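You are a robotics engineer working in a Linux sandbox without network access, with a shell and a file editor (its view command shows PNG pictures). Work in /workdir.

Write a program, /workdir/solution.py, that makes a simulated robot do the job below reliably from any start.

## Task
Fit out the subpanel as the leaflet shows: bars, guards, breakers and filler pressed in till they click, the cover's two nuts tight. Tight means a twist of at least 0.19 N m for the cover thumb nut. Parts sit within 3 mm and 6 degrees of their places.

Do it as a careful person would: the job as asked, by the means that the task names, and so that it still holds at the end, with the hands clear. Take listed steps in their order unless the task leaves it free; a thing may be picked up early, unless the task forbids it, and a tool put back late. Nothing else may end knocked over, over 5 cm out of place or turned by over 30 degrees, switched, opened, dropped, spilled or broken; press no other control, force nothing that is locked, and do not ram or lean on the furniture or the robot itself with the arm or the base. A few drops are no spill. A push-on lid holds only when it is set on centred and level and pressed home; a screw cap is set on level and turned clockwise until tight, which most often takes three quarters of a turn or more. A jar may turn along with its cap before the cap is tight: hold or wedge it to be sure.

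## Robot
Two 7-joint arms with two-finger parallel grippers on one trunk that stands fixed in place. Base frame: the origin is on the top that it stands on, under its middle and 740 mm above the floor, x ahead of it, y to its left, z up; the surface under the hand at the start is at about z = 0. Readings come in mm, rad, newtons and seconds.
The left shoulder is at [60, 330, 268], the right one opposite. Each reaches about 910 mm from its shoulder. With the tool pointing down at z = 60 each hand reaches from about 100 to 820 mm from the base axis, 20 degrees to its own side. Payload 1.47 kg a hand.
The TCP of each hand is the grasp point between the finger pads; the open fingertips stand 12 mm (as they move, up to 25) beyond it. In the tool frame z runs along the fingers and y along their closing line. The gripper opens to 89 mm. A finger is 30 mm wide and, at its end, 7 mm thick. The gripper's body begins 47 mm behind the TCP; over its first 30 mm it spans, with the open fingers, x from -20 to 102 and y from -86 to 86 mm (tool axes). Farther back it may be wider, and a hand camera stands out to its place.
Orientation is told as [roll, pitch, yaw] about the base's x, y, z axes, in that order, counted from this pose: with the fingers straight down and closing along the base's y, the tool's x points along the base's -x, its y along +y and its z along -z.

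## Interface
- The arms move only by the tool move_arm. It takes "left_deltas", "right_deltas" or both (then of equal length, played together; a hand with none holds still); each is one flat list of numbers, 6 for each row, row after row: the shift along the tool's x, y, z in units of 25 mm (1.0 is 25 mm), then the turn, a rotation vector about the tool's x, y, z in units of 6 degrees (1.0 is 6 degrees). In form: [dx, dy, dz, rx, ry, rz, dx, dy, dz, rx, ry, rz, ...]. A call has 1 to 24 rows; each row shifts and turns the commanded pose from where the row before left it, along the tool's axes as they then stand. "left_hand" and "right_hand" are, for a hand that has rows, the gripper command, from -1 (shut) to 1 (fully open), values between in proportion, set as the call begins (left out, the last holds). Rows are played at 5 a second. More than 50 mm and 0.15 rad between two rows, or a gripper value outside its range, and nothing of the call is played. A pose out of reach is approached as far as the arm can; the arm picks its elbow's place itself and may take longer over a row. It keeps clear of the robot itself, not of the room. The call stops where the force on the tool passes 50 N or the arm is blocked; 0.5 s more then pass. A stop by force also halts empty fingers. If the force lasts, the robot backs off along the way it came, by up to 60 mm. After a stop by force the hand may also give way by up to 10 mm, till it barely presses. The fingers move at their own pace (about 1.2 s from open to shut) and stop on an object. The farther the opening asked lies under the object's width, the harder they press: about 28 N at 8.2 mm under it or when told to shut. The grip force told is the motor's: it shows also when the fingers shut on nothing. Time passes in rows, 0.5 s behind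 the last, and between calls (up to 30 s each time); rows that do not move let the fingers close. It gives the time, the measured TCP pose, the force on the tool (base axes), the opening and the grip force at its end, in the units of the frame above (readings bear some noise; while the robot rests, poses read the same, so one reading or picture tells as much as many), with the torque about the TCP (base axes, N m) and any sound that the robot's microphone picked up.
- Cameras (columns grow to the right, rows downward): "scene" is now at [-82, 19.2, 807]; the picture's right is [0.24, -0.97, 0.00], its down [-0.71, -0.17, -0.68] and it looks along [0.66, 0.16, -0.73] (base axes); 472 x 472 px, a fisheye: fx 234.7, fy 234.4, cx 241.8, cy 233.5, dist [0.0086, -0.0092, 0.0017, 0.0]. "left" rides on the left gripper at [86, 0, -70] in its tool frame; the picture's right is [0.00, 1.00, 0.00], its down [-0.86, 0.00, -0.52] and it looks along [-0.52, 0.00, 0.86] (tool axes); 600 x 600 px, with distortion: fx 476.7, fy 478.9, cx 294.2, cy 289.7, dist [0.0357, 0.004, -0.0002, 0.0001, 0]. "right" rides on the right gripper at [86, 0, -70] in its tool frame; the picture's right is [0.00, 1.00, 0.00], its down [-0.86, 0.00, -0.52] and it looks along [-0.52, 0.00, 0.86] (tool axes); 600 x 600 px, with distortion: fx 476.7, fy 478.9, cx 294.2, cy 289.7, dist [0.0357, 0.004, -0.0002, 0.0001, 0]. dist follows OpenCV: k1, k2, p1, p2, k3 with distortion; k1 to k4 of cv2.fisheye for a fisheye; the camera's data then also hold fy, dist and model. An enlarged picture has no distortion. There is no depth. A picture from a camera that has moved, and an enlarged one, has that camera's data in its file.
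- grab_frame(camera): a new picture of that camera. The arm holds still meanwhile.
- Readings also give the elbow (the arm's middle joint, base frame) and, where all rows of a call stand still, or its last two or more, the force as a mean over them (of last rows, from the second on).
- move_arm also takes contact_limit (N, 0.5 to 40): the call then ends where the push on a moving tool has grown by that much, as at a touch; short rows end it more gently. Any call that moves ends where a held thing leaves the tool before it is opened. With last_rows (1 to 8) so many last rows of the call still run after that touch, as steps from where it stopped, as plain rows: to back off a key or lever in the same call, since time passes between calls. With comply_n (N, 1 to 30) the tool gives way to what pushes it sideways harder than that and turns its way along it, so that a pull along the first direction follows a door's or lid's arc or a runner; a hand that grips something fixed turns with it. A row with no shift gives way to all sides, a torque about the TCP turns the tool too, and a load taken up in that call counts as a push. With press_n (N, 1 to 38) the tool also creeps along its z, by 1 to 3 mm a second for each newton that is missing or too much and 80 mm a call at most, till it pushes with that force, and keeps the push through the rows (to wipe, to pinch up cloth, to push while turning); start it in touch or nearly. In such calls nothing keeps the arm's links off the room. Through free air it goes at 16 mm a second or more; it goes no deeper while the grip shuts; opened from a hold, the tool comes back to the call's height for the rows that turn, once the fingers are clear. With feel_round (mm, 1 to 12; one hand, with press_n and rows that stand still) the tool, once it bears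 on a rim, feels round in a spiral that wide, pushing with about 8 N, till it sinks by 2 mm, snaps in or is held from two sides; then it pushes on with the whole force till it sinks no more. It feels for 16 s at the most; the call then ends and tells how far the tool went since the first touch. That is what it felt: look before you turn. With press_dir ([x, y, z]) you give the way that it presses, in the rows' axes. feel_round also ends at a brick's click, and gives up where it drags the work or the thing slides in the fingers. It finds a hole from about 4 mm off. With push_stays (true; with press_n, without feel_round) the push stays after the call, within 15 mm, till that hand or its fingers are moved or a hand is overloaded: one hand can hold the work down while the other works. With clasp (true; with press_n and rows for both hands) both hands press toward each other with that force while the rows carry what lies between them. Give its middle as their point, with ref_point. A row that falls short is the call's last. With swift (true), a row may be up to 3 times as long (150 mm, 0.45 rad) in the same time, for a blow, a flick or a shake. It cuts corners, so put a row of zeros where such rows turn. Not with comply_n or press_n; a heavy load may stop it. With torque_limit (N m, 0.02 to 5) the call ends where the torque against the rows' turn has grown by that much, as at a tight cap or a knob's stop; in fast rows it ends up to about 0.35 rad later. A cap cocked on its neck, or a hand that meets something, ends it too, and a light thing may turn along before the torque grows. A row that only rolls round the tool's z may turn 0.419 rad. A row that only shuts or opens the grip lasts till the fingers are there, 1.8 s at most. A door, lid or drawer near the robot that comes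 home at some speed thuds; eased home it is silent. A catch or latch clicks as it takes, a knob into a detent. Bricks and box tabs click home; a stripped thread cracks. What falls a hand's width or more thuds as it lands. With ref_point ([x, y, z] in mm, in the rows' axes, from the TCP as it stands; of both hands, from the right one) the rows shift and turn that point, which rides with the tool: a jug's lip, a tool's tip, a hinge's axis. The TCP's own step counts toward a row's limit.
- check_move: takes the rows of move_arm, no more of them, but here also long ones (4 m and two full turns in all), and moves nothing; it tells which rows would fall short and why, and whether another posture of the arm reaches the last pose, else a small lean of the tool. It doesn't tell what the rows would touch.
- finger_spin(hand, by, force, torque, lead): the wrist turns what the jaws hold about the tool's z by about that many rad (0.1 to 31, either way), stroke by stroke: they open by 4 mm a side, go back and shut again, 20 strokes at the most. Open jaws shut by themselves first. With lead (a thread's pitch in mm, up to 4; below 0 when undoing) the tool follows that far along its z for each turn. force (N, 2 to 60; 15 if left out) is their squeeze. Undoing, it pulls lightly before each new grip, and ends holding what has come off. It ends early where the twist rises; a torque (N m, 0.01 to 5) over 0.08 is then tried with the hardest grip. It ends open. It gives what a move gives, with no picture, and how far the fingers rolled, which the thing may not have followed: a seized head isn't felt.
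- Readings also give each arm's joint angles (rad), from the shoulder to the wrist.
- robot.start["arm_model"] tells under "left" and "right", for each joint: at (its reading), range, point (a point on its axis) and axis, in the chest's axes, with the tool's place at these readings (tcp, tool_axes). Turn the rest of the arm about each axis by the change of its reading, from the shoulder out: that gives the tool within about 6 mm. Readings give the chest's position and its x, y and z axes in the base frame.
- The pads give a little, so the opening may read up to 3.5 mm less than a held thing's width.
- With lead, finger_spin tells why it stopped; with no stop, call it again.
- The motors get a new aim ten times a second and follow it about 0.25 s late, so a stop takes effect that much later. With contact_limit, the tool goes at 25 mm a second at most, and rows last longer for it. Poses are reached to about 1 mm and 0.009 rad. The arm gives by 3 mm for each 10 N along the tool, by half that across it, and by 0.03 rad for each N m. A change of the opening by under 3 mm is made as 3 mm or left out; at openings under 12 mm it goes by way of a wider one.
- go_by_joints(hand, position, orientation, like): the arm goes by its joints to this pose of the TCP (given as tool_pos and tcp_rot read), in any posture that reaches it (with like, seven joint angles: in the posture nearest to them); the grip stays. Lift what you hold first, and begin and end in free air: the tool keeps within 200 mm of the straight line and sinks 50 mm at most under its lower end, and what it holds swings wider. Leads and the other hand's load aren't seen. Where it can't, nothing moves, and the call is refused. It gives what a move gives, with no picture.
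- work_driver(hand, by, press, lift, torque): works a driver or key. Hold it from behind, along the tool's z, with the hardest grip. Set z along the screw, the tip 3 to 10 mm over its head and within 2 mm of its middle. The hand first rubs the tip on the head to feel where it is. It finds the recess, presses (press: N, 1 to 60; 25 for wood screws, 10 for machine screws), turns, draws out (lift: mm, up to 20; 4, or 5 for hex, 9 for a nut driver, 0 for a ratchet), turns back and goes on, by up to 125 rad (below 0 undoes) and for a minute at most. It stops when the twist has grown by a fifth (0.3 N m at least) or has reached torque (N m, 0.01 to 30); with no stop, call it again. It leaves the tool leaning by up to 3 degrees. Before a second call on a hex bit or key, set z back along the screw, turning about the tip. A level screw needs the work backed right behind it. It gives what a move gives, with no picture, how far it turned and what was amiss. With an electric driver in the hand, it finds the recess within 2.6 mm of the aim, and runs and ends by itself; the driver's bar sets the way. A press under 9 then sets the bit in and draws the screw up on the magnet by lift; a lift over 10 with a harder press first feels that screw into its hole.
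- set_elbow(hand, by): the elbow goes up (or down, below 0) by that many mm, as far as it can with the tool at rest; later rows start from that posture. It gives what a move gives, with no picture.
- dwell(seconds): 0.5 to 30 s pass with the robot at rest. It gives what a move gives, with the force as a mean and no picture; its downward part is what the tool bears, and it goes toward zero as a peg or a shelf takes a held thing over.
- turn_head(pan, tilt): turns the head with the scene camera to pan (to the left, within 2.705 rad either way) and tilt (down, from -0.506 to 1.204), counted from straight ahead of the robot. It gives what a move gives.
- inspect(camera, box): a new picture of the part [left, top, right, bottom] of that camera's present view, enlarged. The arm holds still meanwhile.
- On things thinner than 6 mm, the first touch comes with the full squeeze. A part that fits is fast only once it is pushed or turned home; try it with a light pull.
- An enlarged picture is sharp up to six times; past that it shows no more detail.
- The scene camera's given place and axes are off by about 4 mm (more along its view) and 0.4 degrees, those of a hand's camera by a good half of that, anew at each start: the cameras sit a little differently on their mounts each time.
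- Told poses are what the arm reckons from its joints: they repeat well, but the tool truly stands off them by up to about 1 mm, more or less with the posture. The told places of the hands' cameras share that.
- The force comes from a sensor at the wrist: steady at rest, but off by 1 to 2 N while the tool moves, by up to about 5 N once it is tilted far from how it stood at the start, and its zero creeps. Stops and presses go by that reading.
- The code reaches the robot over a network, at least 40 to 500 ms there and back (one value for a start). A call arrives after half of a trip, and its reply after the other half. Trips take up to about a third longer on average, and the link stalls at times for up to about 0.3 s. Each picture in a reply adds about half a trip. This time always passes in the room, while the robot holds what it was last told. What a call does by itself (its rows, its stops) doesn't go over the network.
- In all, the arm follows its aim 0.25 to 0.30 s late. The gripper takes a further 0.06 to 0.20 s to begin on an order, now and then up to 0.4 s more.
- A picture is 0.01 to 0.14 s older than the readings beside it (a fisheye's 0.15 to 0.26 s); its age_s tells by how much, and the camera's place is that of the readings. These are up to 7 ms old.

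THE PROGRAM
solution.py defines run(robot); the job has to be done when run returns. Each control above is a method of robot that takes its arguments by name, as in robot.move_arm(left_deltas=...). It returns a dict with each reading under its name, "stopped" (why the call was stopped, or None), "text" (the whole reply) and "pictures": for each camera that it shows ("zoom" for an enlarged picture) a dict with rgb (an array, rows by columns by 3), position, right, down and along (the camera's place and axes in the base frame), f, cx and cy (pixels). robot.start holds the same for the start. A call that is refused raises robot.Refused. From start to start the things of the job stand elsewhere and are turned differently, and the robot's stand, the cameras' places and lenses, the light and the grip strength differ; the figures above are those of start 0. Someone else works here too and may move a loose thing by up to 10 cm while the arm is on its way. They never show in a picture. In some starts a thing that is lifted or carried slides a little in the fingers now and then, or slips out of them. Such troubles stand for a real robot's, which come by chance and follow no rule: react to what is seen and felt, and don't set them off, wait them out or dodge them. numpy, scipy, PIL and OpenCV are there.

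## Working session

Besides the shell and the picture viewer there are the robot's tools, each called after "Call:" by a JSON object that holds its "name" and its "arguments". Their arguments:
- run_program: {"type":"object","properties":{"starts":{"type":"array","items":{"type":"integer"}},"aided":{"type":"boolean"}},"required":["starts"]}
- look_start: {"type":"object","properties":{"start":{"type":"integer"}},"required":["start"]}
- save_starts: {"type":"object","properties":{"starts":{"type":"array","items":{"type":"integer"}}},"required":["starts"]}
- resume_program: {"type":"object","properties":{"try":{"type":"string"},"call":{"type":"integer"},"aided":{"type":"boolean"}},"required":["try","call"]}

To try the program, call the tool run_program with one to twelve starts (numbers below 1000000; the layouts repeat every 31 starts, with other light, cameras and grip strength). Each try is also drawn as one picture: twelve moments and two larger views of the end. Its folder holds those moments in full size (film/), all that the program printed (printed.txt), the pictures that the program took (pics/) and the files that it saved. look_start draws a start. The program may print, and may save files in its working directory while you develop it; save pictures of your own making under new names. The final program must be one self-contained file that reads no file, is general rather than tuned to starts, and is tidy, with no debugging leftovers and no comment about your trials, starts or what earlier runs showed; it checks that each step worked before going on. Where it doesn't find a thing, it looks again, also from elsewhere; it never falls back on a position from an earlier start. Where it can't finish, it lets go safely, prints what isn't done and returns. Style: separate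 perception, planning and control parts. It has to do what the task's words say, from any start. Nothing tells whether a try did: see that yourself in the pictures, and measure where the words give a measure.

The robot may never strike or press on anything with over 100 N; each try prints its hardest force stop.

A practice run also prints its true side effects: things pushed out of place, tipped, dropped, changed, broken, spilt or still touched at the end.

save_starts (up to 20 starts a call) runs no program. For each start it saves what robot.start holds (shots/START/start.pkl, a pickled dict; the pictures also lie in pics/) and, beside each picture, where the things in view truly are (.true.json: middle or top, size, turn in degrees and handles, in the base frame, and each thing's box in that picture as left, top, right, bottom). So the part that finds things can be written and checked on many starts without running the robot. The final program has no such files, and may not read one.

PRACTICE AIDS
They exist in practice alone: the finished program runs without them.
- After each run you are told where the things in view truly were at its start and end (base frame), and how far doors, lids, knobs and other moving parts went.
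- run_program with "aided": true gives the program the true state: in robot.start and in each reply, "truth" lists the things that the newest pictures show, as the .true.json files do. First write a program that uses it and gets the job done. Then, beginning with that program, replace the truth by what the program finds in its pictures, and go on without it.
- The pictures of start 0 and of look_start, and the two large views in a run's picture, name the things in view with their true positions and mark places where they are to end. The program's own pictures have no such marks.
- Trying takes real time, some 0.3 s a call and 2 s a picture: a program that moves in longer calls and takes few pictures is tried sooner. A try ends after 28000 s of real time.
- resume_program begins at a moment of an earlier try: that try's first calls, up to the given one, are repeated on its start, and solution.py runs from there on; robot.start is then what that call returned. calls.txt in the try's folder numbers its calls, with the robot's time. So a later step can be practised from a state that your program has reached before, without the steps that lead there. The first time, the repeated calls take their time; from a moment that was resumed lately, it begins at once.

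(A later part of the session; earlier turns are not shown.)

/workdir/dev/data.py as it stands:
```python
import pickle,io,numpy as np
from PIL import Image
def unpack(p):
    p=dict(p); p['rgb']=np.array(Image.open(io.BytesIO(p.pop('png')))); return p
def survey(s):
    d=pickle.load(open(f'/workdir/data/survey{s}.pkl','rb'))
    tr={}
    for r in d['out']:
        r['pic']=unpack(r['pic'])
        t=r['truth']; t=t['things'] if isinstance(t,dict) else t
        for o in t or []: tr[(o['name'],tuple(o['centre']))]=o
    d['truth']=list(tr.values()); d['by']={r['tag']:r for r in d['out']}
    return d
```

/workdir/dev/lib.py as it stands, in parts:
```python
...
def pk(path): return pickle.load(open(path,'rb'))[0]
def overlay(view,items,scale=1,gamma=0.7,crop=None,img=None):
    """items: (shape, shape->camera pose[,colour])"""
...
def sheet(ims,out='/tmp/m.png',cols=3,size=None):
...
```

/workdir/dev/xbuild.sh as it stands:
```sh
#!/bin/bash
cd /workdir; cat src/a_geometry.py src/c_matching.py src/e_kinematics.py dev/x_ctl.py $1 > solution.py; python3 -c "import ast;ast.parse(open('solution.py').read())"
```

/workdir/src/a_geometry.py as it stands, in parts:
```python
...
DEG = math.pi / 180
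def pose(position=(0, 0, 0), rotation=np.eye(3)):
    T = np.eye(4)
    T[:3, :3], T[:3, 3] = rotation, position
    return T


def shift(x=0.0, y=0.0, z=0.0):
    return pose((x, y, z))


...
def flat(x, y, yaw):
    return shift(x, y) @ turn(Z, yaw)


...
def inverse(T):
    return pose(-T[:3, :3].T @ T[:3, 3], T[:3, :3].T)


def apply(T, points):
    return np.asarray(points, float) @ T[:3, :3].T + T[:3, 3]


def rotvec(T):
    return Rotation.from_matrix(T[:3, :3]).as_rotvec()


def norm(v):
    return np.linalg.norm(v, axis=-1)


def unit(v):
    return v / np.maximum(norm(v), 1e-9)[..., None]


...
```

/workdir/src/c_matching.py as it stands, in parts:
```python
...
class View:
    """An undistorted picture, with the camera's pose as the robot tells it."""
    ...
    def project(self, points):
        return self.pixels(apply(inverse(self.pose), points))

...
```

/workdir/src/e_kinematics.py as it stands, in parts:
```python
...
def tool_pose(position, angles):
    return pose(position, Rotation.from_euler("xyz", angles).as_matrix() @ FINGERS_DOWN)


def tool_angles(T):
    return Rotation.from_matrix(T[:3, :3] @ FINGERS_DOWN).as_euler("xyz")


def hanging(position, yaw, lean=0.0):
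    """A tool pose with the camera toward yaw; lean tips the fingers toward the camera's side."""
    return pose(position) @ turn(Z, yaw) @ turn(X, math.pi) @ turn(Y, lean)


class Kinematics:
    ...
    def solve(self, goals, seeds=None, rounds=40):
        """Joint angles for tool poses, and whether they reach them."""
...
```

```bash
cd /workdir/runs/012_start3; sed -e "s/\"left joints allow[^]]*\]//; s/\"right joints allow[^]]*\]//" printed.txt | grep -v "^   >> {}" | grep -v "^   >> {, 'stops so far[^,]*,[^,]*}$" | cut -c1-260 | head -150
```

```text
jump [ True] [-0.   -0.83 -0.    2.41  0.    1.55 -0.  ] [-0.   -0.83 -0.    2.42  0.    1.55  0.  ] [ 0.2   0.6   0.   -2.    2.    3.59] 3.8
jump [ True] [ 0.71 -0.36  0.    2.48  0.    1.02  0.71] [ 0.72 -0.36 -0.01  2.48 -0.01  1.02  0.71] [ 0.1   0.1   0.1  -1.    2.   -0.41] 8.4
jump [ True] [ 0.7  -0.34  0.    2.67  0.64  0.6   1.77] [ 0.66 -0.33  0.03  2.67  0.66  0.61  1.76] [ 0.09 -0.18  0.3  -2.41 -3.58  1.23] 7.6000000000000005
grip 24 t=13.5 p=[330.   99.9 200. ] F=[0.  0.  0.1] M=[0. 0. 0.] w=23.9 gf=0.0
go [ 0.    0.2   0.   -1.    2.    1.59] [ 0.7  -0.3   0.3   2.02 -6.99 -6.6 ] [-0.6  -0.2  -0.7   0.    2.    1.59]
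   >> {'stopped': "stopped in row 4 (left hand): the force on the tool changed by as much as was asked; the commanded pose now lies on the row's line, as far along as the tool got", , 'stopped in row 4 (left hand)': "the force on the tool changed by as much as
table t=19.1 p=[330.4 100.   29.2] F=[-0.3  0.1  0.7] M=[-0.01 -0.01  0.  ] w=23.9 gf=0.1
grip 0 t=22.4 p=[329.5  93.   39.4] F=[ -1.1 -15.4  -1.6] M=[-0.29 -0.32  0.33] w=3.9 gf=28.3
   >> {'stopped': 'stopped in row 1 (left hand): the force on the tool passed its limit at 55 N (the readings are from after the stop); the commanded pose is now the measured one', , 'stops so far': '1, the hardest at 55 N', 'stopped in row 1 (left hand)': 'th
go [ 0.4   7.   -4.3  11.01  4.98  3.62] [ 0.3   6.9  -4.2  10.   -2.02  3.58] [ 0.2   7.   -4.1  11.   -3.    0.58]
   >> {'stopped': "stopped in row 2 (left hand): the force on the tool changed by as much as was asked; the commanded pose now lies on the row's line, as far along as the tool got", , 'stops so far': '1, the hardest at 55 N', 'stopped in row 2 (left hand)': "t
table t=26.9 p=[329.7  93.   39.1] F=[ 0.  -0.6  0.2] M=[ 0.   -0.05  0.03] w=3.9 gf=28.0
   >> {'stopped': 'stopped in row 2 (left hand): the force on the tool passed its limit at 53 N (the readings are from after the stop); the commanded pose is now the measured one', , 'stops so far': '2, the hardest at 55 N', 'stopped in row 2 (left hand)': 'th
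   >> {'stops so far': '2, the hardest at 55 N'}
jump [ True] [-0.   -0.83 -0.    2.41  0.    1.55 -0.  ] [ 0.   -0.83  0.    2.42  0.    1.55 -0.  ] [0.1  0.2  0.4  0.   2.   0.41] 21.300000000000004
REFUSED [False] [[ 1.31 -1.96 -0.04  3.1  -0.13  1.59  0.16]] it found no way there; nothing moved
   >> {'stopped': 'stopped (left hand): the force on the tool passed its limit at 52 N (the readings are from after the stop); the commanded pose is now the measured one', 'stops so far': '3, the hardest at 55 N', 'stopped (left hand)': 'the force on the tool 
jump [ True] [ 1.05 -0.44  0.    2.77  0.08  0.96  0.36] [0.69 0.02 0.03 2.66 0.   0.44 0.72] [-148.36    0.56   81.95   62.88  156.61 -639.25] 4.599999999999998
   >> {'stopped': 'stopped (left hand): the force on the tool passed its limit at 50 N (the readings are from after the stop); the commanded pose is now the measured one', 'stops so far': '4, the hardest at 55 N', 'stopped (left hand)': 'the force on the tool 
jump [ True] [ 0.84 -0.94  0.    3.08  0.19  0.99  1.6 ] [0.69 0.02 0.03 2.67 0.   0.44 0.72] [-154.93   62.6    81.35  -60.89  159.93  853.99] 1.7000000000000028
   >> {'stopped': 'stopped (left hand): the force on the tool passed its limit at 56 N (the readings are from after the stop); the commanded pose is now the measured one', 'stops so far': '5, the hardest at 56 N', 'stopped (left hand)': 'the force on the tool 
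jump [ True] [ 1.45 -0.56 -0.    2.86 -0.15  0.95 -0.79] [ 0.69  0.02  0.04  2.67 -0.01  0.44  0.67] [ -215.85    -4.99    80.85   205.93    67.37 -2271.76] 1.8999999999999986
   >> {'stopped': 'stopped (left hand): the force on the tool passed its limit at 53 N (the readings are from after the stop); the commanded pose is now the measured one', 'stops so far': '6, the hardest at 56 N', 'stopped (left hand)': 'the force on the tool 
jump [ True] [-0.13 -0.03  0.    2.31  0.    0.86 -0.17] [0.68 0.02 0.04 2.66 0.02 0.45 0.63] [158.7  292.9  109.4   10.98  -0.62  43.69] 1.7000000000000028
grip 40 t=41.2 p=[328.4  95.6  39.3] F=[ 1.3  3.7 -1.1] M=[ 0.08 -0.01  0.05] w=40.0 gf=0.0
   >> {'stopped': 'stopped in row 4 (left hand): the force on the tool passed its limit at 57 N (the readings are from after the stop); the commanded pose is now the measured one', , 'stops so far': '7, the hardest at 57 N', 'stopped in row 4 (left hand)': 'th
go [148.   274.8  -11.74  14.12   0.82  97.7 ]
grip 0 t=45.3 p=[336.1  93.5  43.4] F=[-12.1 -44.7   0.2] M=[ 0.33 -0.3   0.84] w=8.1 gf=28.3
   >> {'stopped': 'stopped in row 2 (left hand): the force on the tool passed its limit at 52 N (the readings are from after the stop); the commanded pose is now the measured one', , 'stops so far': '8, the hardest at 57 N', 'stopped in row 2 (left hand)': 'th
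lift t=46.4 p=[336.1  93.3  43.4] F=[-1.  -2.3  0.1] M=[ 0.21 -0.06  0.84] w=7.1 gf=27.8
   >> {'stopped': 'stopped (left hand): the force on the tool passed its limit at 54 N (the readings are from after the stop); the commanded pose is now the measured one', 'stops so far': '9, the hardest at 57 N', 'stopped (left hand)': 'the force on the tool 
jump [ True] [ 0.93  0.33  0.    1.76  0.    1.05 -0.64] [0.66 0.04 0.05 2.62 0.01 0.51 0.41] [   60.26  -207.7    134.46   -22.95   -10.36 -1263.98] 1.8999999999999986
   >> {'stopped': 'stopped in row 3 (left hand): the force on the tool passed its limit at 66 N (the readings are from after the stop); the commanded pose is now the measured one', , 'stops so far': '10, the hardest at 66 N', 'stopped in row 3 (left hand)': 't
go [   60.96  -207.8     44.36   -14.19     1.79 -1203.03]
   >> {'stopped': "stopped in row 1 (left hand): the force on the tool changed by as much as was asked; the commanded pose now lies on the row's line, as far along as the tool got", , 'stops so far': '10, the hardest at 66 N', 'stopped in row 1 (left hand)': "
touch t=51.2 p=[334.8  92.6  44. ] F=[-1.   0.4  0.1] M=[-0.05 -0.39  0.79] w=15.2 gf=27.7
 push t=52.3 p=[334.8  92.7  44. ] F=[-2.9  1.6  6.4] M=[-0.11  0.23  0.8 ] w=14.7 gf=27.9
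 push t=53.3 p=[334.8  92.7  43.9] F=[-4.8  2.8 10.6] M=[-0.02 -0.02  0.94] w=14.7 gf=27.5
 push t=54.4 p=[334.9  92.7  43.9] F=[-6.4  4.5 15.7] M=[-0.09  0.08  1.  ] w=14.7 gf=27.9
 push t=55.4 p=[334.9  92.7  43.8] F=[-8.5  5.9 21.2] M=[0.   0.06 0.99] w=14.5 gf=27.8
 push t=56.4 p=[335.   92.7  43.8] F=[-10.3   7.6  26.1] M=[0.   0.1  1.01] w=14.5 gf=27.5
 push t=57.5 p=[335.   92.6  43.7] F=[-12.2   9.2  31.8] M=[0.05 0.13 1.03] w=14.5 gf=27.7
 push t=58.5 p=[335.   92.6  43.7] F=[-12.8   9.7  34.2] M=[0.02 0.33 1.01] w=14.5 gf=27.6
 push t=59.5 p=[335.   92.6  43.6] F=[-14.8  11.4  39.2] M=[0.08 0.15 1.05] w=14.5 gf=28.3
 push t=60.5 p=[335.   92.6  43.6] F=[-16.6  13.1  44.6] M=[0.1  0.17 1.06] w=14.5 gf=27.6
relax t=62.0 p=[334.7  92.8  43.6] F=[-8.1  8.  25.3] M=[0.   0.09 1.04] w=14.5 gf=28.2
grip 32 t=63.8 p=[334.7  93.8  43. ] F=[0.8 2.6 0.5] M=[ 0.02 -0.01  0.02] w=31.5 gf=0.1
[[  0.96  -0.13  -0.26 332.4 ]
 [ -0.13  -0.99   0.03 403.8 ]
 [ -0.26   0.    -0.97  29.21]
 [  0.     0.     0.     1.  ]] [[-0.26  0.   -0.97 17.21]
 [ 0.    1.   -0.    0.  ]
 [ 0.97 -0.   -0.26 61.11]
 [ 0.    0.    0.    1.  ]]
   >> {'stops so far': '10, the hardest at 66 N'}
jump [ True] [-0.2  -0.35 -0.    2.57 -0.09  1.17 -0.28] [-0.19 -0.35 -0.01  2.57 -0.09  1.17 -0.28] [-0.9   0.5   0.21  2.41  3.52 -2.49] 3.1999999999999886
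grip 62 t=71.0 p=[332.  404.3 158.9] F=[-0.2  0.2 -0.4] M=[-0.04  0.    0.  ] w=61.6 gf=0.0
   >> {'stopped': 'stopped in row 1 (left hand): the force on the tool passed its limit at 56 N (the readings are from after the stop); the commanded pose is now the measured one', , 'stops so far': '11, the hardest at 66 N', 'stopped in row 1 (left hand)': 't
go [ -6.4   -0.7  -10.89  -9.28  -4.05  -2.62] [ -6.    -0.7  -12.39  -6.09  -9.5   -3.65]
grip 0 t=76.9 p=[340.  404.8  42.3] F=[-0.8 -3.3 12.1] M=[-0.43  0.33  0.07] w=52.4 gf=26.6
lift t=78.8 p=[338.1 404.2 169. ] F=[-0.4  0.3 -1.5] M=[-0.06 -0.07  0.01] w=52.4 gf=27.1
[[  0.22   0.5    0.84 405.09]
 [  0.13  -0.87   0.48 551.39]
 [  0.97  -0.    -0.26  61.11]
 [  0.     0.     0.     1.  ]]
REFUSED [ True] [[-0.64  0.3  -0.    3.02 -0.11 -1.48 -0.02]] it found no way there; nothing moved
   >> {'stopped': 'stopped in row 12 (left hand): the held thing left the tool; the commanded pose is now the measured one', , 'heard': 'thud, thud', 'stops so far': '11, the hardest at 66 N', 'stopped in row 12 (left hand)': 'the held thing left the tool; the
go [  19.39   45.29  -31.59   92.83 -485.45  159.84]
 t=83.1 p=[385.7 506.1 100.7] F=[ 1.1 -1.   0.7] M=[0.04 0.17 0.14] w=0.0 gf=4.6
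set t=92.1 p=[405.1 551.7  56.2] F=[ 1.1 -0.9  0.7] M=[-0.05  0.13  0.22] w=0.0 gf=16.5
[-0.01 -0.31  4.91 -4.74 -2.67  0.72]
grip 62 t=94.3 p=[405.1 551.8  56.1] F=[ 1.4 -0.9  0.9] M=[-0.07  0.17  0.23] w=61.2 gf=0.0
   >> {'left hand out of reach, approached as far as the arm can': "row 2 (row 2: the arm would meet the robot's body; short by 11.0 mm and 0.0 rad)", , 'stops so far': '11, the hardest at 66 N'}
   >> {'left hand out of reach, approached as far as the arm can': "row 2 (row 2: the arm would meet the robot's body; short by 8.0 mm and 0.0 rad)", , 'stops so far': '11, the hardest at 66 N'}
[{'name': 'subpanel cover', 'centre': [287.0, -370.0, 11.0], 'size': [274.0, 194.0, 22.0], 'yaw': -168.0, 'tilt': 0, 'foot_top_z': [0.0, 22.0]}, {'name': 'neutral bar', 'centre': [334.0, 186.0, 7.0], 'size': [100.0, 13.0, 16.0], 'yaw': -69.0, 'tilt': 90, 'foot
   >> {'stops so far': '11, the hardest at 66 N'}
jump [False] [-0.63 -0.1   0.06  2.26  0.01  0.98  2.99] [-1.04 -0.11  0.47  2.26  0.06  0.98  3.06] [-0.05  0.23 -0.38  0.    0.   -3.4 ] 6.400000000000006
grip 30 t=105.1 p=[421.4 557.7 190.6] F=[0.  0.1 0. ] M=[-0.03  0.01  0.  ] w=30.4 gf=0.0
go [ 0.05  0.03  0.82  0.5  -0.87 -3.4 ] [ 0.05  0.33 -0.38  0.    0.    6.6 ] [-0.05 -0.47 -0.48  0.    0.   -1.4 ]
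grip 0 t=111.2 p=[421.2 558.3  90.7] F=[-0.1  0.2  0. ] M=[-0.03 -0.02  0.  ] w=0.0 gf=21.0
lift t=113.0 p=[420.7 558.  221. ] F=[0.1 0.3 0. ] M=[-0.03  0.01  0.  ] w=0.0 gf=19.9
   >> {'stops so far': '11, the hardest at 66 N'}
jump [ True] [ 0.92 -0.07  0.    2.09  0.    1.13 -0.64] [ 0.78 -0.07  0.14  2.09  0.01  1.12 -0.65] [-0.18 -0.08  0.22  2.    0.01  0.9 ] 5.299999999999997
go [ 0.32  0.42 -0.08  2.    0.01 -1.1 ] [-0.78 -1.08 -0.18 -6.99 -2.05 -1.1 ] [ 0.12  0.12  0.02  2.    0.01 -1.1 ]
seat z 109.3237174952593
touch t=125.1 p=[331.  -28.2 104.3] F=[-0.1  0.3  0. ] M=[-0.04 -0.01  0.  ] w=0.0 gf=20.1
 push t=126.1 p=[331.3 -28.4 102.4] F=[ 0.1  0.1 -0.1] M=[-0.02  0.01  0.01] w=0.0 gf=20.3
 push t=127.1 p=[331.6 -28.5  99.9] F=[ 0.  -0.1  0.2] M=[0.01 0.   0.  ] w=0.0 gf=20.5
 push t=128.1 p=[331.7 -28.8  98. ] F=[0.1 0.1 0. ] M=[-0.02  0.01  0.  ] w=0.0 gf=20.7
 push t=129.2 p=[331.4 -28.7  96. ] F=[ 0.   0.  -0.1] M=[0. 0. 0.] w=0.0 gf=20.9
 push t=130.2 p=[331.7 -28.8  94.3] F=[ 0.   0.2 -0.3] M=[-0.04 -0.01  0.  ] w=0.0 gf=20.9
 push t=131.2 p=[331.5 -28.7  91.9] F=[0.1 0.1 0.2] M=[-0.01  0.01  0.  ] w=0.0 gf=20.3
 push t=132.2 p=[331.6 -28.7  89.6] F=[0.  0.2 0.2] M=[-0.03  0.    0.  ] w=0.0 gf=20.3
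 push t=133.2 p=[331.4 -28.9  88.4] F=[ 0.1 -0.3  0.2] M=[0.03 0.01 0.  ] w=0.0 gf=20.5
 push t=134.3 p=[331.6 -28.8  86.7] F=[ 0.  -0.2  0.2] M=[ 0.03 -0.01  0.  ] w=0.0 gf=20.2
 push t=135.3 p=[331.4 -28.8  84.7] F=[0.1 0.  0.2] M=[0.   0.01 0.  ] w=0.0 gf=20.5
 push t=136.4 p=[331.2 -28.5  82. ] F=[0.  0.1 0. ] M=[-0.03  0.    0.  ] w=0.0 gf=20.4
 push t=137.4 p=[331.4 -28.6  80.2] F=[0.  0.1 0.1] M=[-0.02 -0.01  0.  ] w=0.0 gf=20.9
 push t=138.4 p=[331.3 -28.6  78.3] F=[0.2 0.1 0.3] M=[-0.02  0.03  0.  ] w=0.0 gf=20.6
 push t=139.5 p=[331.  -28.4  75.8] F=[0.1 0.1 0.2] M=[-0.03  0.01  0.  ] w=0.0 gf=21.0
 push t=140.5 p=[331.  -28.3  73.9] F=[-0.1  0.1  0.3] M=[-0.01 -0.02  0.  ] w=0.0 gf=20.7
 push t=141.5 p=[331.2 -28.3  71.7] F=[0.  0.  0.2] M=[0. 0. 0.] w=0.0 gf=20.7
 push t=142.5 p=[331.5 -28.8  70. ] F=[-0.1  0.2  0.1] M=[-0.03 -0.01  0.  ] w=0.0 gf=21.3
 push t=143.6 p=[331.4 -28.8  67.7] F=[0.  0.1 0.1] M=[-0.02  0.01  0.  ] w=0.0 gf=21.0
 push t=144.8 p=[331.5 -28.8  65.9] F=[0.1 0.  0.1] M=[-0.01  0.02  0.  ] w=0.0 gf=20.5
 push t=145.8 p=[331.5 -28.9  64.6] F=[0.  0.  0.2] M=[0. 0. 0.] w=0.0 gf=20.7
 push t=146.8 p=[331.5 -29.   62.3] F=[0.2 0.  0.1] M=[-0.01  0.02  0.  ] w=0.0 gf=20.6
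 push t=147.8 p=[331.3 -28.6  60. ] F=[-0.1  0.1  0.2] M=[-0.02 -0.02  0.  ] w=0.0 gf=20.6
 push t=148.8 p=[331.4 -28.6  58. ] F=[0.  0.1 0.1] M=[-0.02  0.   -0.01] w=0.0 gf=20.6
 push t=149.8 p=[331.5 -28.7  55.8] F=[0.  0.1 0. ] M=[-0.01  0.    0.  ] w=0.0 gf=20.6
relax t=151.3 p=[331.1 -29.   63.8] F=[ 0.2  0.1 -0.4] M=[-0.02  0.04 -0.01] w=0.0 gf=20.2
grip 22 t=153.0 p=[331.4 -28.3  64.3] F=[ 0.2  0.2 -0.1] M=[-0.04  0.02 -0.01] w=22.1 gf=0.0
[{'name': 'subpanel cover', 'centre': [287.0, -370.0, 11.0], 'size': [274.0, 194.0, 22.0], 'yaw': -168.0, 'tilt': 0, 'foot_top_z': [0.0, 22.0]}, {'name': 'neutral bar', 'centre': [334.0, 186.0, 7.0], 'size': [100.0, 13.0, 16.0], 'yaw': -69.0, 'tilt': 90, 'foot
```

View /workdir/runs/012_start3/film.png

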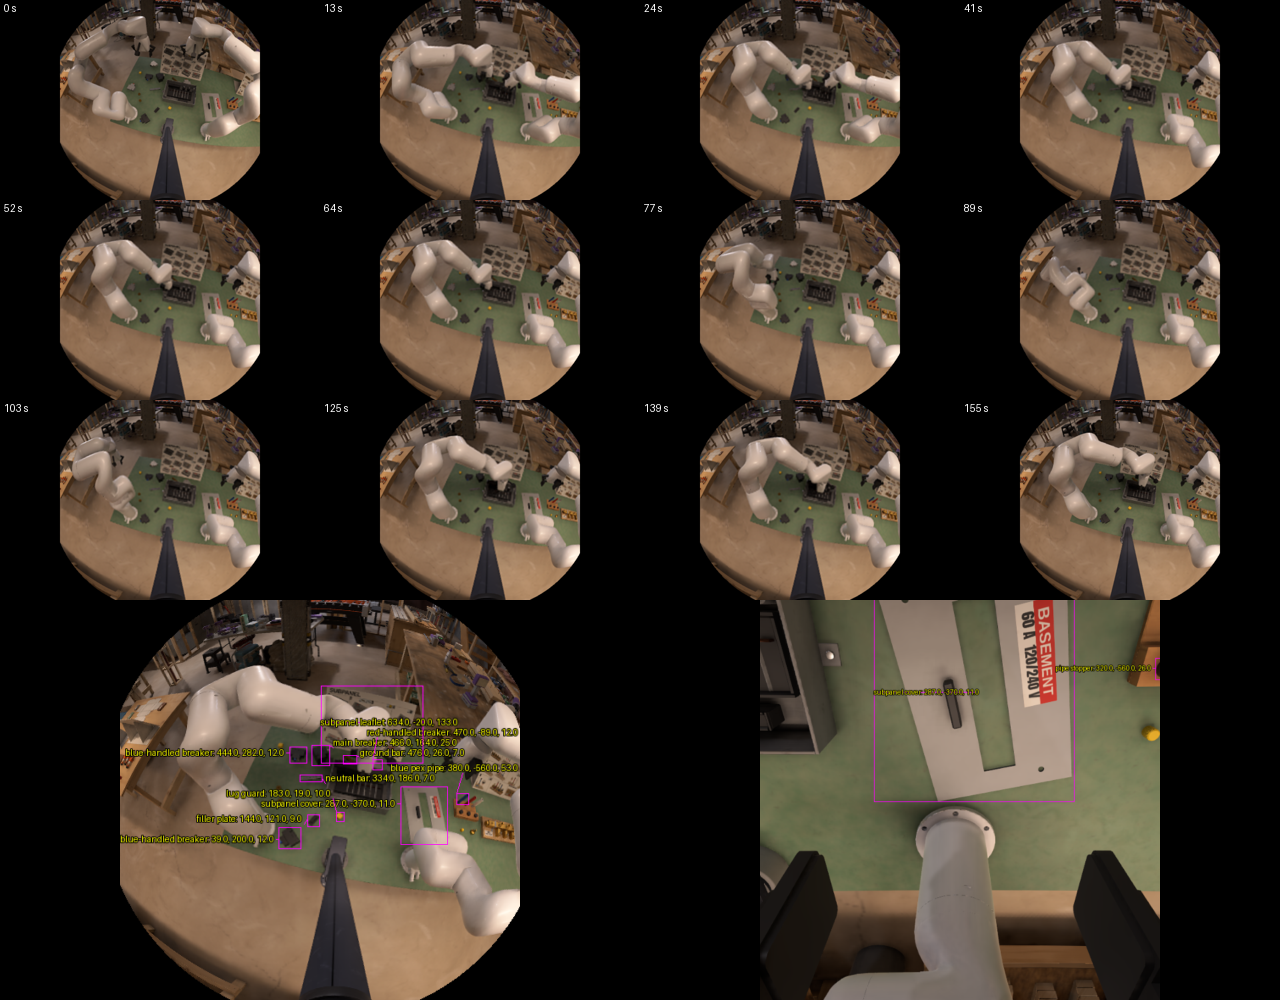

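```bash
cd /workdir; cat > dev/x_ctl.py <<'E'
import pickle
np.set_printoptions(precision=2,suppress=True,linewidth=200)
def tipz(w): return math.sqrt(55**2-(w/2-8.9)**2)-29.5
class Abort(Exception): pass
class XArm:
    def __init__(s,robot,side):
        s.r,s.side=robot,side; s.kin=Kinematics(robot.start,side); s.upd(robot.start); s.C=s.T
    def upd(s,rep):
        g=lambda k:rep[s.side+'_'+k]
        s.T=tool_pose(g('tool_pos'),g('tcp_rot')); s.q=np.array(g('joint angles')); s.w=g('width'); s.F=np.array(g('ft_force')); s.M=np.array(g('torque')); s.gf=g('grip_force'); s.rep=rep
        extra={k:v for k,v in rep.items() if not k.startswith(('left_','right_','chest','head','stop')) and 'joints allow' not in k and k not in('text','pictures','truth','clock','arm_model') and v is not None}
        if extra: print('   >>',extra)
        st=rep.get('stopped')
        if st and 'as much as was asked' not in st: print('   !!',st[:150])
        return rep
    def log(s,tag=''): print(f"{tag} t={s.rep['clock']} p={s.T[:3,3]} F={s.F} M={s.M} w={s.w} gf={s.gf}")
    def line(s,G,step=30,ang=0.1,w=None,soft=False,**kw):
        D=inverse(s.C)@G; rv=rotvec(D); n=max(1,math.ceil(max(norm(D[:3,3])/step,norm(rv)/ang)))
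        rows=[list(Rotation.from_rotvec(-rv*i/n).apply(D[:3,3]/n/25))+list(rv/n/(6*DEG)) for i in range(n)]
        for i in range(0,n,24):
            a={s.side+'_deltas':[float(v) for r in rows[i:i+24] for v in r]}
            if w is not None: a[s.side+'_hand']=float(np.clip(2*w/89-1,-1,1))
            if s.upd(s.r.move_arm(**a,**kw))['stopped']: break
        st=s.rep['stopped']
        if not st: s.C=G
        elif "row's line" in st:
            d=unit(G[:3,3]-s.C[:3,3]); s.C=pose(s.C[:3,3]+d*(d@(s.T[:3,3]-s.C[:3,3])),G[:3,:3])
        else:
            s.C=s.T
            if not soft: raise Abort(st)
        return s.rep
    def err(s,G): return np.append(G[:3,3]-s.T[:3,3],1e3*rotvec(G@inverse(s.T)))
    def go(s,G,**kw): s.line(G,**kw); print('go',s.err(G))
    def grip(s,w):
        s.upd(s.r.move_arm(**{s.side+'_deltas':[0]*6,s.side+'_hand':float(np.clip(2*w/89-1,-1,1))})); s.log('grip %.0f'%w)
    def still(s,n=3,**kw): return s.upd(s.r.move_arm(**{s.side+'_deltas':[0]*6*n},**kw))
    def jump(s,G,must=True):
        q,ok=s.kin.solve(G); t=s.rep['clock']
        try: s.upd(s.r.go_by_joints(hand=s.side,position=list(G[:3,3]),orientation=list(tool_angles(G)),like=list(q[0])))
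        except s.r.Refused as e:
            print('REFUSED',ok,q,e)
            if must: raise Abort()
            return False
        if s.rep['stopped']: raise Abort()
        s.C=G; print('jump',ok,q[0],'dq %.2f'%np.abs(s.q-q[0]).max(),s.err(G),'%.1f'%(s.rep['clock']-t)); return True
    def pic(s,name,box=(5,5,595,595)):
        rep=s.r.inspect(camera=s.side,box=list(box)); p=rep['pictures']['zoom']
        pickle.dump((p,rep.get('truth'),dict(T=s.T,w=s.w,q=s.q)),open(name+'.pkl','wb')); return rep
    def see(s,look,dist,head,tilt):
        G=hanging((0,0,0),head+math.pi,0.5434-tilt); al=G[:3,:3]@[-0.517,0,0.856]
        G[:3,3]=np.array(look)-al*dist-G[:3,:3]@[86,0,-70]; return s.jump(G,False)
def up(h,T): return shift(z=h)@T
def atz(z,T): return shift(z=z-T[2,3])@T
def probe(L,depth,step=1.0,fmax=42,n=24):
    L.line(up(-depth,L.C),step=3,contact_limit=3); L.log('touch')
    for i in range(n):
        L.line(up(-step,L.C),soft=True); L.log(' push')
        if L.F[2]>fmax or L.rep['stopped']: break
BOX=flat(329.1,-40.6,-89.65*DEG)
E
cat > dev/exp2.py <<'E'
def run(robot):
    L,R=XArm(robot,'left'),XArm(robot,'right')
    R.jump(hanging((300,-330,330),0))
    L.jump(hanging((400,560,200),0.5))
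    for w in(30,24,12,0):
        L.grip(w); L.line(hanging((400,560,35),0.5)); L.line(hanging((400,560,15),0.5),step=3,contact_limit=3); L.log('table'); L.line(hanging((400,560,40),0.5))
    L.line(hanging((400,560,200),0.5)); L.grip(89)
    for i,(h,t) in enumerate(((2,0),(2.5,0.6),(3.6,0.6),(0.6,0.5))):
        L.see((144,121,9),260,h,t) and L.pic(f'filler{i}',(220,220,380,380))
    L.jump(hanging((487,386,150),178*DEG-math.pi)); L.grip(40)
    G=hanging((487,386,tipz(22)+4),178*DEG-math.pi); L.go(G); L.pic('guard_pre'); L.grip(0); L.line(up(120,G)); L.log('lift'); L.pic('guard_held')
    S=BOX@hanging((75,66,39+tipz(22)+4),90*DEG)
    L.jump(up(110,S)); L.go(up(20,S)); L.pic('guard_hover'); print('seat z',S[2,3]); probe(L,25,2,n=10); L.pic('guard_in')
    L.line(up(8,L.C)); L.log('relax'); L.grip(30); L.line(up(100,L.C)); L.pic('guard_done')
    for r in(450,550,650):
      for rel in(0,45,90,135,180,-90):
        p=L.kin.base+r*np.array([math.cos(0.9),math.sin(0.9)])
        G=hanging((*p,230),0.9+rel*DEG,75*DEG)
        print(r,rel,end=' ')
        if L.jump(G,False):
            d=G[:3,:3].T@[0,0,-170/25]
            print('    ',robot.check_move(left_deltas=[*d,0,0,0])['text'][:200])
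E
dev/xbuild.sh dev/exp2.py
```

```text
(no output)
```

Call:
{"name": "run_program", "arguments": {"starts": [3], "aided": true}}

```text
start 3: the program ran to its end; ended at 138 s after 83 calls; force stops 0; side effects: none; picture: runs/013_start3/film.png
truly, at the start (base frame, mm): subpanel cover middle [287.0, -370.0, 11.0], turned -168.0 degrees; neutral bar middle [334.0, 186.0, 7.0], turned -69.0 degrees; ground bar middle [476.0, 26.0, 7.0], turned -124.0 degrees; lug guard middle [183.0, 19.0, 10.0], turned 153.0 degrees; lug guard middle [487.0, 386.0, 10.0], turned 178.0 degrees; main breaker middle [466.0, 164.0, 25.0], turned -29.0 degrees; blue-handled breaker middle [444.0, 282.0, 12.0], turned -156.0 degrees; red-handled breaker middle [308.0, 407.0, 12.0], turned 15.0 degrees; red-handled breaker middle [470.0, -89.0, 12.0], turned 97.0 degrees; blue-handled breaker middle [39.0, 200.0, 12.0], turned 161.0 degrees; ground fault breaker middle [627.0, 287.0, 12.0], turned 167.0 degrees; filler plate middle [144.0, 121.0, 9.0], turned 64.0 degrees; subpanel leaflet middle [634.0, -20.0, 133.0], turned -90.0 degrees
truly, at the end (base frame, mm): subpanel cover middle [287.0, -370.0, 11.0], turned -168.0 degrees; neutral bar middle [334.0, 186.0, 7.0], turned -69.0 degrees; ground bar middle [476.0, 26.0, 7.0], turned -124.0 degrees; lug guard middle [183.0, 19.0, 10.0], turned 153.0 degrees; lug guard middle [396.0, -115.0, 48.0], turned -180.0 degrees; main breaker middle [466.0, 164.0, 25.0], turned -29.0 degrees; blue-handled breaker middle [444.0, 282.0, 12.0], turned -156.0 degrees; red-handled breaker middle [308.0, 407.0, 12.0], turned 15.0 degrees; red-handled breaker middle [470.0, -89.0, 12.0], turned 97.0 degrees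; blue-handled breaker middle [39.0, 200.0, 12.0], turned 161.0 degrees; ground fault breaker middle [627.0, 287.0, 12.0], turned 167.0 degrees; filler plate middle [144.0, 121.0, 9.0], turned 64.0 degrees; blue pex pipe middle [380.0, -560.0, 53.0], turned -90.0 degrees; pipe stopper middle [320.0, -560.0, 26.0], turned -90.0 degrees; red pex pipe middle [380.0, -610.0, 53.0], turned -90.0 degrees; valve dust cap middle [238.0, -580.0, 8.0], turned -90.0 degrees
.8 -114.9   66.9] F=[-7.   9.6 19.3] M=[0.23 0.19 0.01] w=22.1 gf=28.0
grip 30 t=80.5 p=[ 395.8 -115.    67. ] F=[-0.2  0.1  0.1] M=[-0.01 -0.03  0.  ] w=29.7 gf=0.1
450 0 jump [ True] [-0.9   0.1  -0.    2.94  0.   -1.21  0.  ] dq 0.03 [ 0.82  0.2   0.2  -0.49 -0.61 -0.49] 4.5
     every row is in reach
450 45 REFUSED [ True] [[-0.45 -0.15 -0.    2.61 -1.66  1.16  2.43]] it found no way there; nothing moved
450 90 jump [ True] [-0.39  0.36 -0.    1.95 -1.03  1.75  2.43] dq 0.01 [-0.68  0.3  -0.3  -3.7  -3.45 -2.9 ] 5.1
     every row is in reach
450 135 jump [ True] [-0.58  0.88 -0.    1.08 -0.66  2.34  2.52] dq 0.07 [-0.18 -0.   -0.5  -1.28 -0.15  0.43] 2.3
     every row is in reach
450 180 REFUSED [False] [[-0.94  1.06  0.09  0.73 -0.02  2.64 -2.99]] it found no way there; nothing moved
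450 -90 jump [ True] [-1.41  0.36  0.    1.95  1.03  1.75 -2.43] dq 0.01 [-0.18  0.7  -0.6   5.3   0.93  2.33] 7.2
     every row is in reach
550 0 jump [ True] [-0.9   0.29 -0.    2.61 -0.   -1.06  0.  ] dq 0.01 [-0.21  0.43  0.1  -3.5  -1.16 -2.19] 5.0
     every row is in reach
550 45 jump [ True] [-0.57  0.13 -0.    2.28 -1.74  1.08  2.39] dq 0.04 [-0.01  0.03  0.   -0.22  1.8  -0.43] 4.5
     every row is in reach
550 90 jump [ True] [-0.47  0.63 -0.    1.54 -1.1   1.76  2.28] dq 0.03 [-0.11  0.53 -0.6  -0.41  0.32 -3.86] 2.1
     every row is in reach
550 135 REFUSED [False] [[-0.45  1.24 -0.47  0.58 -0.45  2.37  2.17]] it found no way there; nothing moved
550 180 REFUSED [False] [[-0.92  1.17  0.07  0.56 -0.01  2.68 -2.99]] it found no way there; nothing moved
550 -90 jump [ True] [-1.33  0.63  0.    1.54  1.1   1.76 -2.28] dq 0.02 [ 0.49 -0.27  0.   -1.01  0.81 -0.03] 7.0
     every row is in reach
650 0 jump [ True] [-0.9   0.48  0.    2.24 -0.   -0.89  0.  ] dq 0.02 [-0.25  0.06 -0.4  -2.27 -2.82 -0.12] 4.6
     every row is in reach
650 45 jump [ True] [-0.64  0.4  -0.    1.92 -1.74  1.01  2.29] dq 0.05 [-0.25 -0.04 -0.8  -0.22  1.8  -4.43] 4.0
     every row is in reach
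650 90 jump [ True] [-0.52  1.03 -0.    0.91 -1.18  1.81  2.03] dq 0.05 [-0.75  0.46  0.1   1.04  1.73  0.17] 2.6
     every row is in reach
650 135 REFUSED [False] [[-0.44  1.32 -0.64  0.5  -0.28  2.3   2.06]] it found no way there; nothing moved
650 180 REFUSED [False] [[-0.92  1.19  0.05  0.5  -0.    2.6  -2.99]] it found no way there; nothing moved
650 -90 jump [ True] [-1.28  1.03  0.    0.91  1.18  1.81 -2.03] dq 0.05 [ 0.15  0.06 -0.9   0.7   4.57  1.1 ] 6.4
     every row is in reach
```

```bash
cd /workdir; cat $(ls -d runs/* | tail -1)/printed.txt | cut -c1-230
```

```text
jump [ True] [-0.   -0.83 -0.    2.41  0.    1.55 -0.  ] dq 0.00 [-0.1   0.3   0.1   2.    0.   -0.59] 3.8
jump [ True] [-0.59 -0.16  0.    2.3   0.    1.   -0.09] dq 0.03 [ 0.6  -0.3   0.4   1.75  0.96 -2.59] 7.6
grip 30 t=9.4 p=[399.9 559.8 199.9] F=[0.  0.2 0. ] M=[-0.03 -0.01  0.  ] w=29.9 gf=0.1
table t=13.6 p=[400.1 560.4  14.9] F=[-0.2  0.  -0.2] M=[-0.01 -0.02  0.  ] w=29.9 gf=0.1
grip 24 t=16.0 p=[400.2 560.1  39.6] F=[-0.1  0.1 -0.1] M=[-0.02 -0.01  0.  ] w=23.9 gf=0.1
table t=19.2 p=[400.3 560.3  13.9] F=[-0.1  0.1  0. ] M=[-0.02 -0.01  0.  ] w=23.9 gf=0.1
grip 12 t=21.8 p=[399.9 560.1  39. ] F=[-0.2 -0.1 -0.2] M=[ 0.01 -0.03 -0.01] w=12.0 gf=0.1
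table t=25.1 p=[400.  560.1  13.8] F=[-0.1  0.   0.1] M=[ 0.01 -0.01  0.01] w=12.0 gf=0.0
grip 0 t=27.6 p=[399.6 560.1  39.2] F=[-0.1  0.1  0.1] M=[-0.02 -0.02  0.  ] w=0.0 gf=21.9
table t=30.9 p=[400.  559.2  13.8] F=[-0.2  0.   0.2] M=[ 0.   -0.02  0.  ] w=0.0 gf=21.2
grip 89 t=36.2 p=[400.3 560.  198.9] F=[ 0.1  0.1 -0.1] M=[-0.02  0.02  0.  ] w=88.8 gf=0.0
REFUSED [False] [[ 1.34 -1.96 -0.03  3.1  -0.14  1.53  0.18]] it found no way there; nothing moved
jump [ True] [ 1.06 -0.56  0.    2.75  0.03  1.01  0.41] dq 0.03 [ 0.84 -0.2  -0.02 -2.64  1.47  1.17] 3.2
jump [ True] [ 0.89 -0.84  0.    2.91  0.06  1.08  1.32] dq 0.03 [ 0.19 -0.29  0.48 -1.61 -1.25 -4.07] 2.5
jump [ True] [ 1.33 -0.83  0.    2.9   0.05  1.06 -1.24] dq 0.00 [-0.06  0.12  0.42 -1.31 -1.62  1.09] 4.3
jump [ True] [-0.13 -0.03  0.    2.31  0.    0.86 -0.17] dq 0.06 [ 0.5   0.8  -0.1  -2.07 -1.93  3.69] 3.8
grip 40 t=52.6 p=[486.4 385.8 150.1] F=[ 0.1  0.1 -0.2] M=[-0.01  0.01  0.  ] w=40.0 gf=0.1
go [-0.5  -0.2   0.06 -0.07 -2.    3.69]
grip 0 t=56.6 p=[486.5 385.8  29.4] F=[0.  0.1 0.1] M=[-0.02  0.    0.  ] w=22.1 gf=27.9
lift t=58.3 p=[487.2 385.8 149.8] F=[ 0.   0.  -0.2] M=[0. 0. 0.] w=22.1 gf=27.9
jump [ True] [0.93 0.33 0.   1.75 0.   1.05 0.93] dq 0.03 [-0.84 -1.1   0.06  2.    0.01  4.52] 3.6
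go [0.06 0.2  0.06 2.   0.01 4.52]
seat z 68.4598944686032
touch t=67.1 p=[ 395.7 -115.4   68.5] F=[-0.3  0.5  0.5] M=[-0.01  0.    0.  ] w=22.1 gf=27.9
 push t=68.2 p=[ 395.8 -115.5   68.4] F=[-1.3  1.7  3.7] M=[0.05 0.02 0.  ] w=22.1 gf=27.9
 push t=69.2 p=[ 395.9 -115.6   68.4] F=[-2.6  3.6  7.3] M=[0.08 0.06 0.  ] w=22.1 gf=27.5
 push t=70.2 p=[ 396.  -115.6   68.3] F=[-4.1  5.6 11.2] M=[ 0.13  0.09 -0.01] w=22.1 gf=27.5
 push t=71.2 p=[ 396.1 -115.7   68.2] F=[-5.3  7.4 15.1] M=[ 0.17  0.14 -0.02] w=22.1 gf=27.7
   >> {'heard': 'snap'}
 push t=72.2 p=[ 395.7 -115.    67.4] F=[-7.4  9.7 18. ] M=[0.26 0.17 0.01] w=22.1 gf=28.1
 push t=73.2 p=[ 395.7 -114.9   67.3] F=[-7.2  9.6 20.7] M=[0.3  0.24 0.08] w=22.1 gf=28.1
 push t=74.2 p=[ 395.7 -114.9   67.3] F=[-8.6 11.9 24.7] M=[0.26 0.33 0.09] w=22.1 gf=27.8
 push t=75.3 p=[ 395.8 -114.9   67.2] F=[-9.9 13.8 28.3] M=[0.31 0.36 0.05] w=22.1 gf=28.3
 push t=76.3 p=[ 395.8 -115.    67.1] F=[-11.4  15.5  32.1] M=[0.37 0.32 0.04] w=22.1 gf=27.0
 push t=77.3 p=[ 395.8 -115.    67. ] F=[-12.3  16.5  33.9] M=[0.41 0.3  0.02] w=22.1 gf=27.8
relax t=78.8 p=[ 395.8 -114.9   66.9] F=[-7.   9.6 19.3] M=[0.23 0.19 0.01] w=22.1 gf=28.0
grip 30 t=80.5 p=[ 395.8 -115.    67. ] F=[-0.2  0.1  0.1] M=[-0.01 -0.03  0.  ] w=29.7 gf=0.1
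450 0 jump [ True] [-0.9   0.1  -0.    2.94  0.   -1.21  0.  ] dq 0.03 [ 0.82  0.2   0.2  -0.49 -0.61 -0.49] 4.5
     every row is in reach
450 45 REFUSED [ True] [[-0.45 -0.15 -0.    2.61 -1.66  1.16  2.43]] it found no way there; nothing moved
450 90 jump [ True] [-0.39  0.36 -0.    1.95 -1.03  1.75  2.43] dq 0.01 [-0.68  0.3  -0.3  -3.7  -3.45 -2.9 ] 5.1
     every row is in reach
450 135 jump [ True] [-0.58  0.88 -0.    1.08 -0.66  2.34  2.52] dq 0.07 [-0.18 -0.   -0.5  -1.28 -0.15  0.43] 2.3
     every row is in reach
450 180 REFUSED [False] [[-0.94  1.06  0.09  0.73 -0.02  2.64 -2.99]] it found no way there; nothing moved
450 -90 jump [ True] [-1.41  0.36  0.    1.95  1.03  1.75 -2.43] dq 0.01 [-0.18  0.7  -0.6   5.3   0.93  2.33] 7.2
     every row is in reach
550 0 jump [ True] [-0.9   0.29 -0.    2.61 -0.   -1.06  0.  ] dq 0.01 [-0.21  0.43  0.1  -3.5  -1.16 -2.19] 5.0
     every row is in reach
550 45 jump [ True] [-0.57  0.13 -0.    2.28 -1.74  1.08  2.39] dq 0.04 [-0.01  0.03  0.   -0.22  1.8  -0.43] 4.5
     every row is in reach
550 90 jump [ True] [-0.47  0.63 -0.    1.54 -1.1   1.76  2.28] dq 0.03 [-0.11  0.53 -0.6  -0.41  0.32 -3.86] 2.1
     every row is in reach
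550 135 REFUSED [False] [[-0.45  1.24 -0.47  0.58 -0.45  2.37  2.17]] it found no way there; nothing moved
550 180 REFUSED [False] [[-0.92  1.17  0.07  0.56 -0.01  2.68 -2.99]] it found no way there; nothing moved
550 -90 jump [ True] [-1.33  0.63  0.    1.54  1.1   1.76 -2.28] dq 0.02 [ 0.49 -0.27  0.   -1.01  0.81 -0.03] 7.0
     every row is in reach
650 0 jump [ True] [-0.9   0.48  0.    2.24 -0.   -0.89  0.  ] dq 0.02 [-0.25  0.06 -0.4  -2.27 -2.82 -0.12] 4.6
     every row is in reach
650 45 jump [ True] [-0.64  0.4  -0.    1.92 -1.74  1.01  2.29] dq 0.05 [-0.25 -0.04 -0.8  -0.22  1.8  -4.43] 4.0
     every row is in reach
650 90 jump [ True] [-0.52  1.03 -0.    0.91 -1.18  1.81  2.03] dq 0.05 [-0.75  0.46  0.1   1.04  1.73  0.17] 2.6
     every row is in reach
650 135 REFUSED [False] [[-0.44  1.32 -0.64  0.5  -0.28  2.3   2.06]] it found no way there; nothing moved
650 180 REFUSED [False] [[-0.92  1.19  0.05  0.5  -0.    2.6  -2.99]] it found no way there; nothing moved
650 -90 jump [ True] [-1.28  1.03  0.    0.91  1.18  1.81 -2.03] dq 0.05 [ 0.15  0.06 -0.9   0.7   4.57  1.1 ] 6.4
     every row is in reach
```

```bash
cd /workdir; cat > /tmp/t5.py <<'E'
import sys; sys.path.insert(0,'/workdir/dev')
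from lib import *
from data import survey
d=survey(3); ims=[]
for t in('left25','left65'):
    v=View(d['by'][t]['pic']); im=overlay(v,[])
    for p in((400,520,0),(400,560,0)): cv2.circle(im,tuple(v.project(np.array([p]))[0].astype(int)),9,(255,0,255),1)
    ims.append(im)
from PIL import Image
fs=sorted(glob.glob('/workdir/runs/013_start3/film/*')); print(fs)
ims+=[np.array(Image.open(f).convert('RGB')) for f in fs[1:3]]
ims+=[overlay(View(pk(f'/workdir/runs/013_start3/{n}.pkl')),[]) for n in('filler1','filler2','filler3','guard_held','guard_hover')]
sheet(ims,cols=3,size=520)
E
python3 /tmp/t5.py
```

```text
['/workdir/runs/013_start3/film/00_0s.png', '/workdir/runs/013_start3/film/01_14s.png', '/workdir/runs/013_start3/film/02_25s.png', '/workdir/runs/013_start3/film/03_36s.png', '/workdir/runs/013_start3/film/04_50s.png', '/workdir/runs/013_start3/film/05_62s.png', '/workdir/runs/013_start3/film/06_72s.png', '/workdir/runs/013_start3/film/07_82s.png', '/workdir/runs/013_start3/film/08_101s.png', '/workdir/runs/013_start3/film/09_113s.png', '/workdir/runs/013_start3/film/10_128s.png', '/workdir/runs/013_start3/film/11_138s.png']
```

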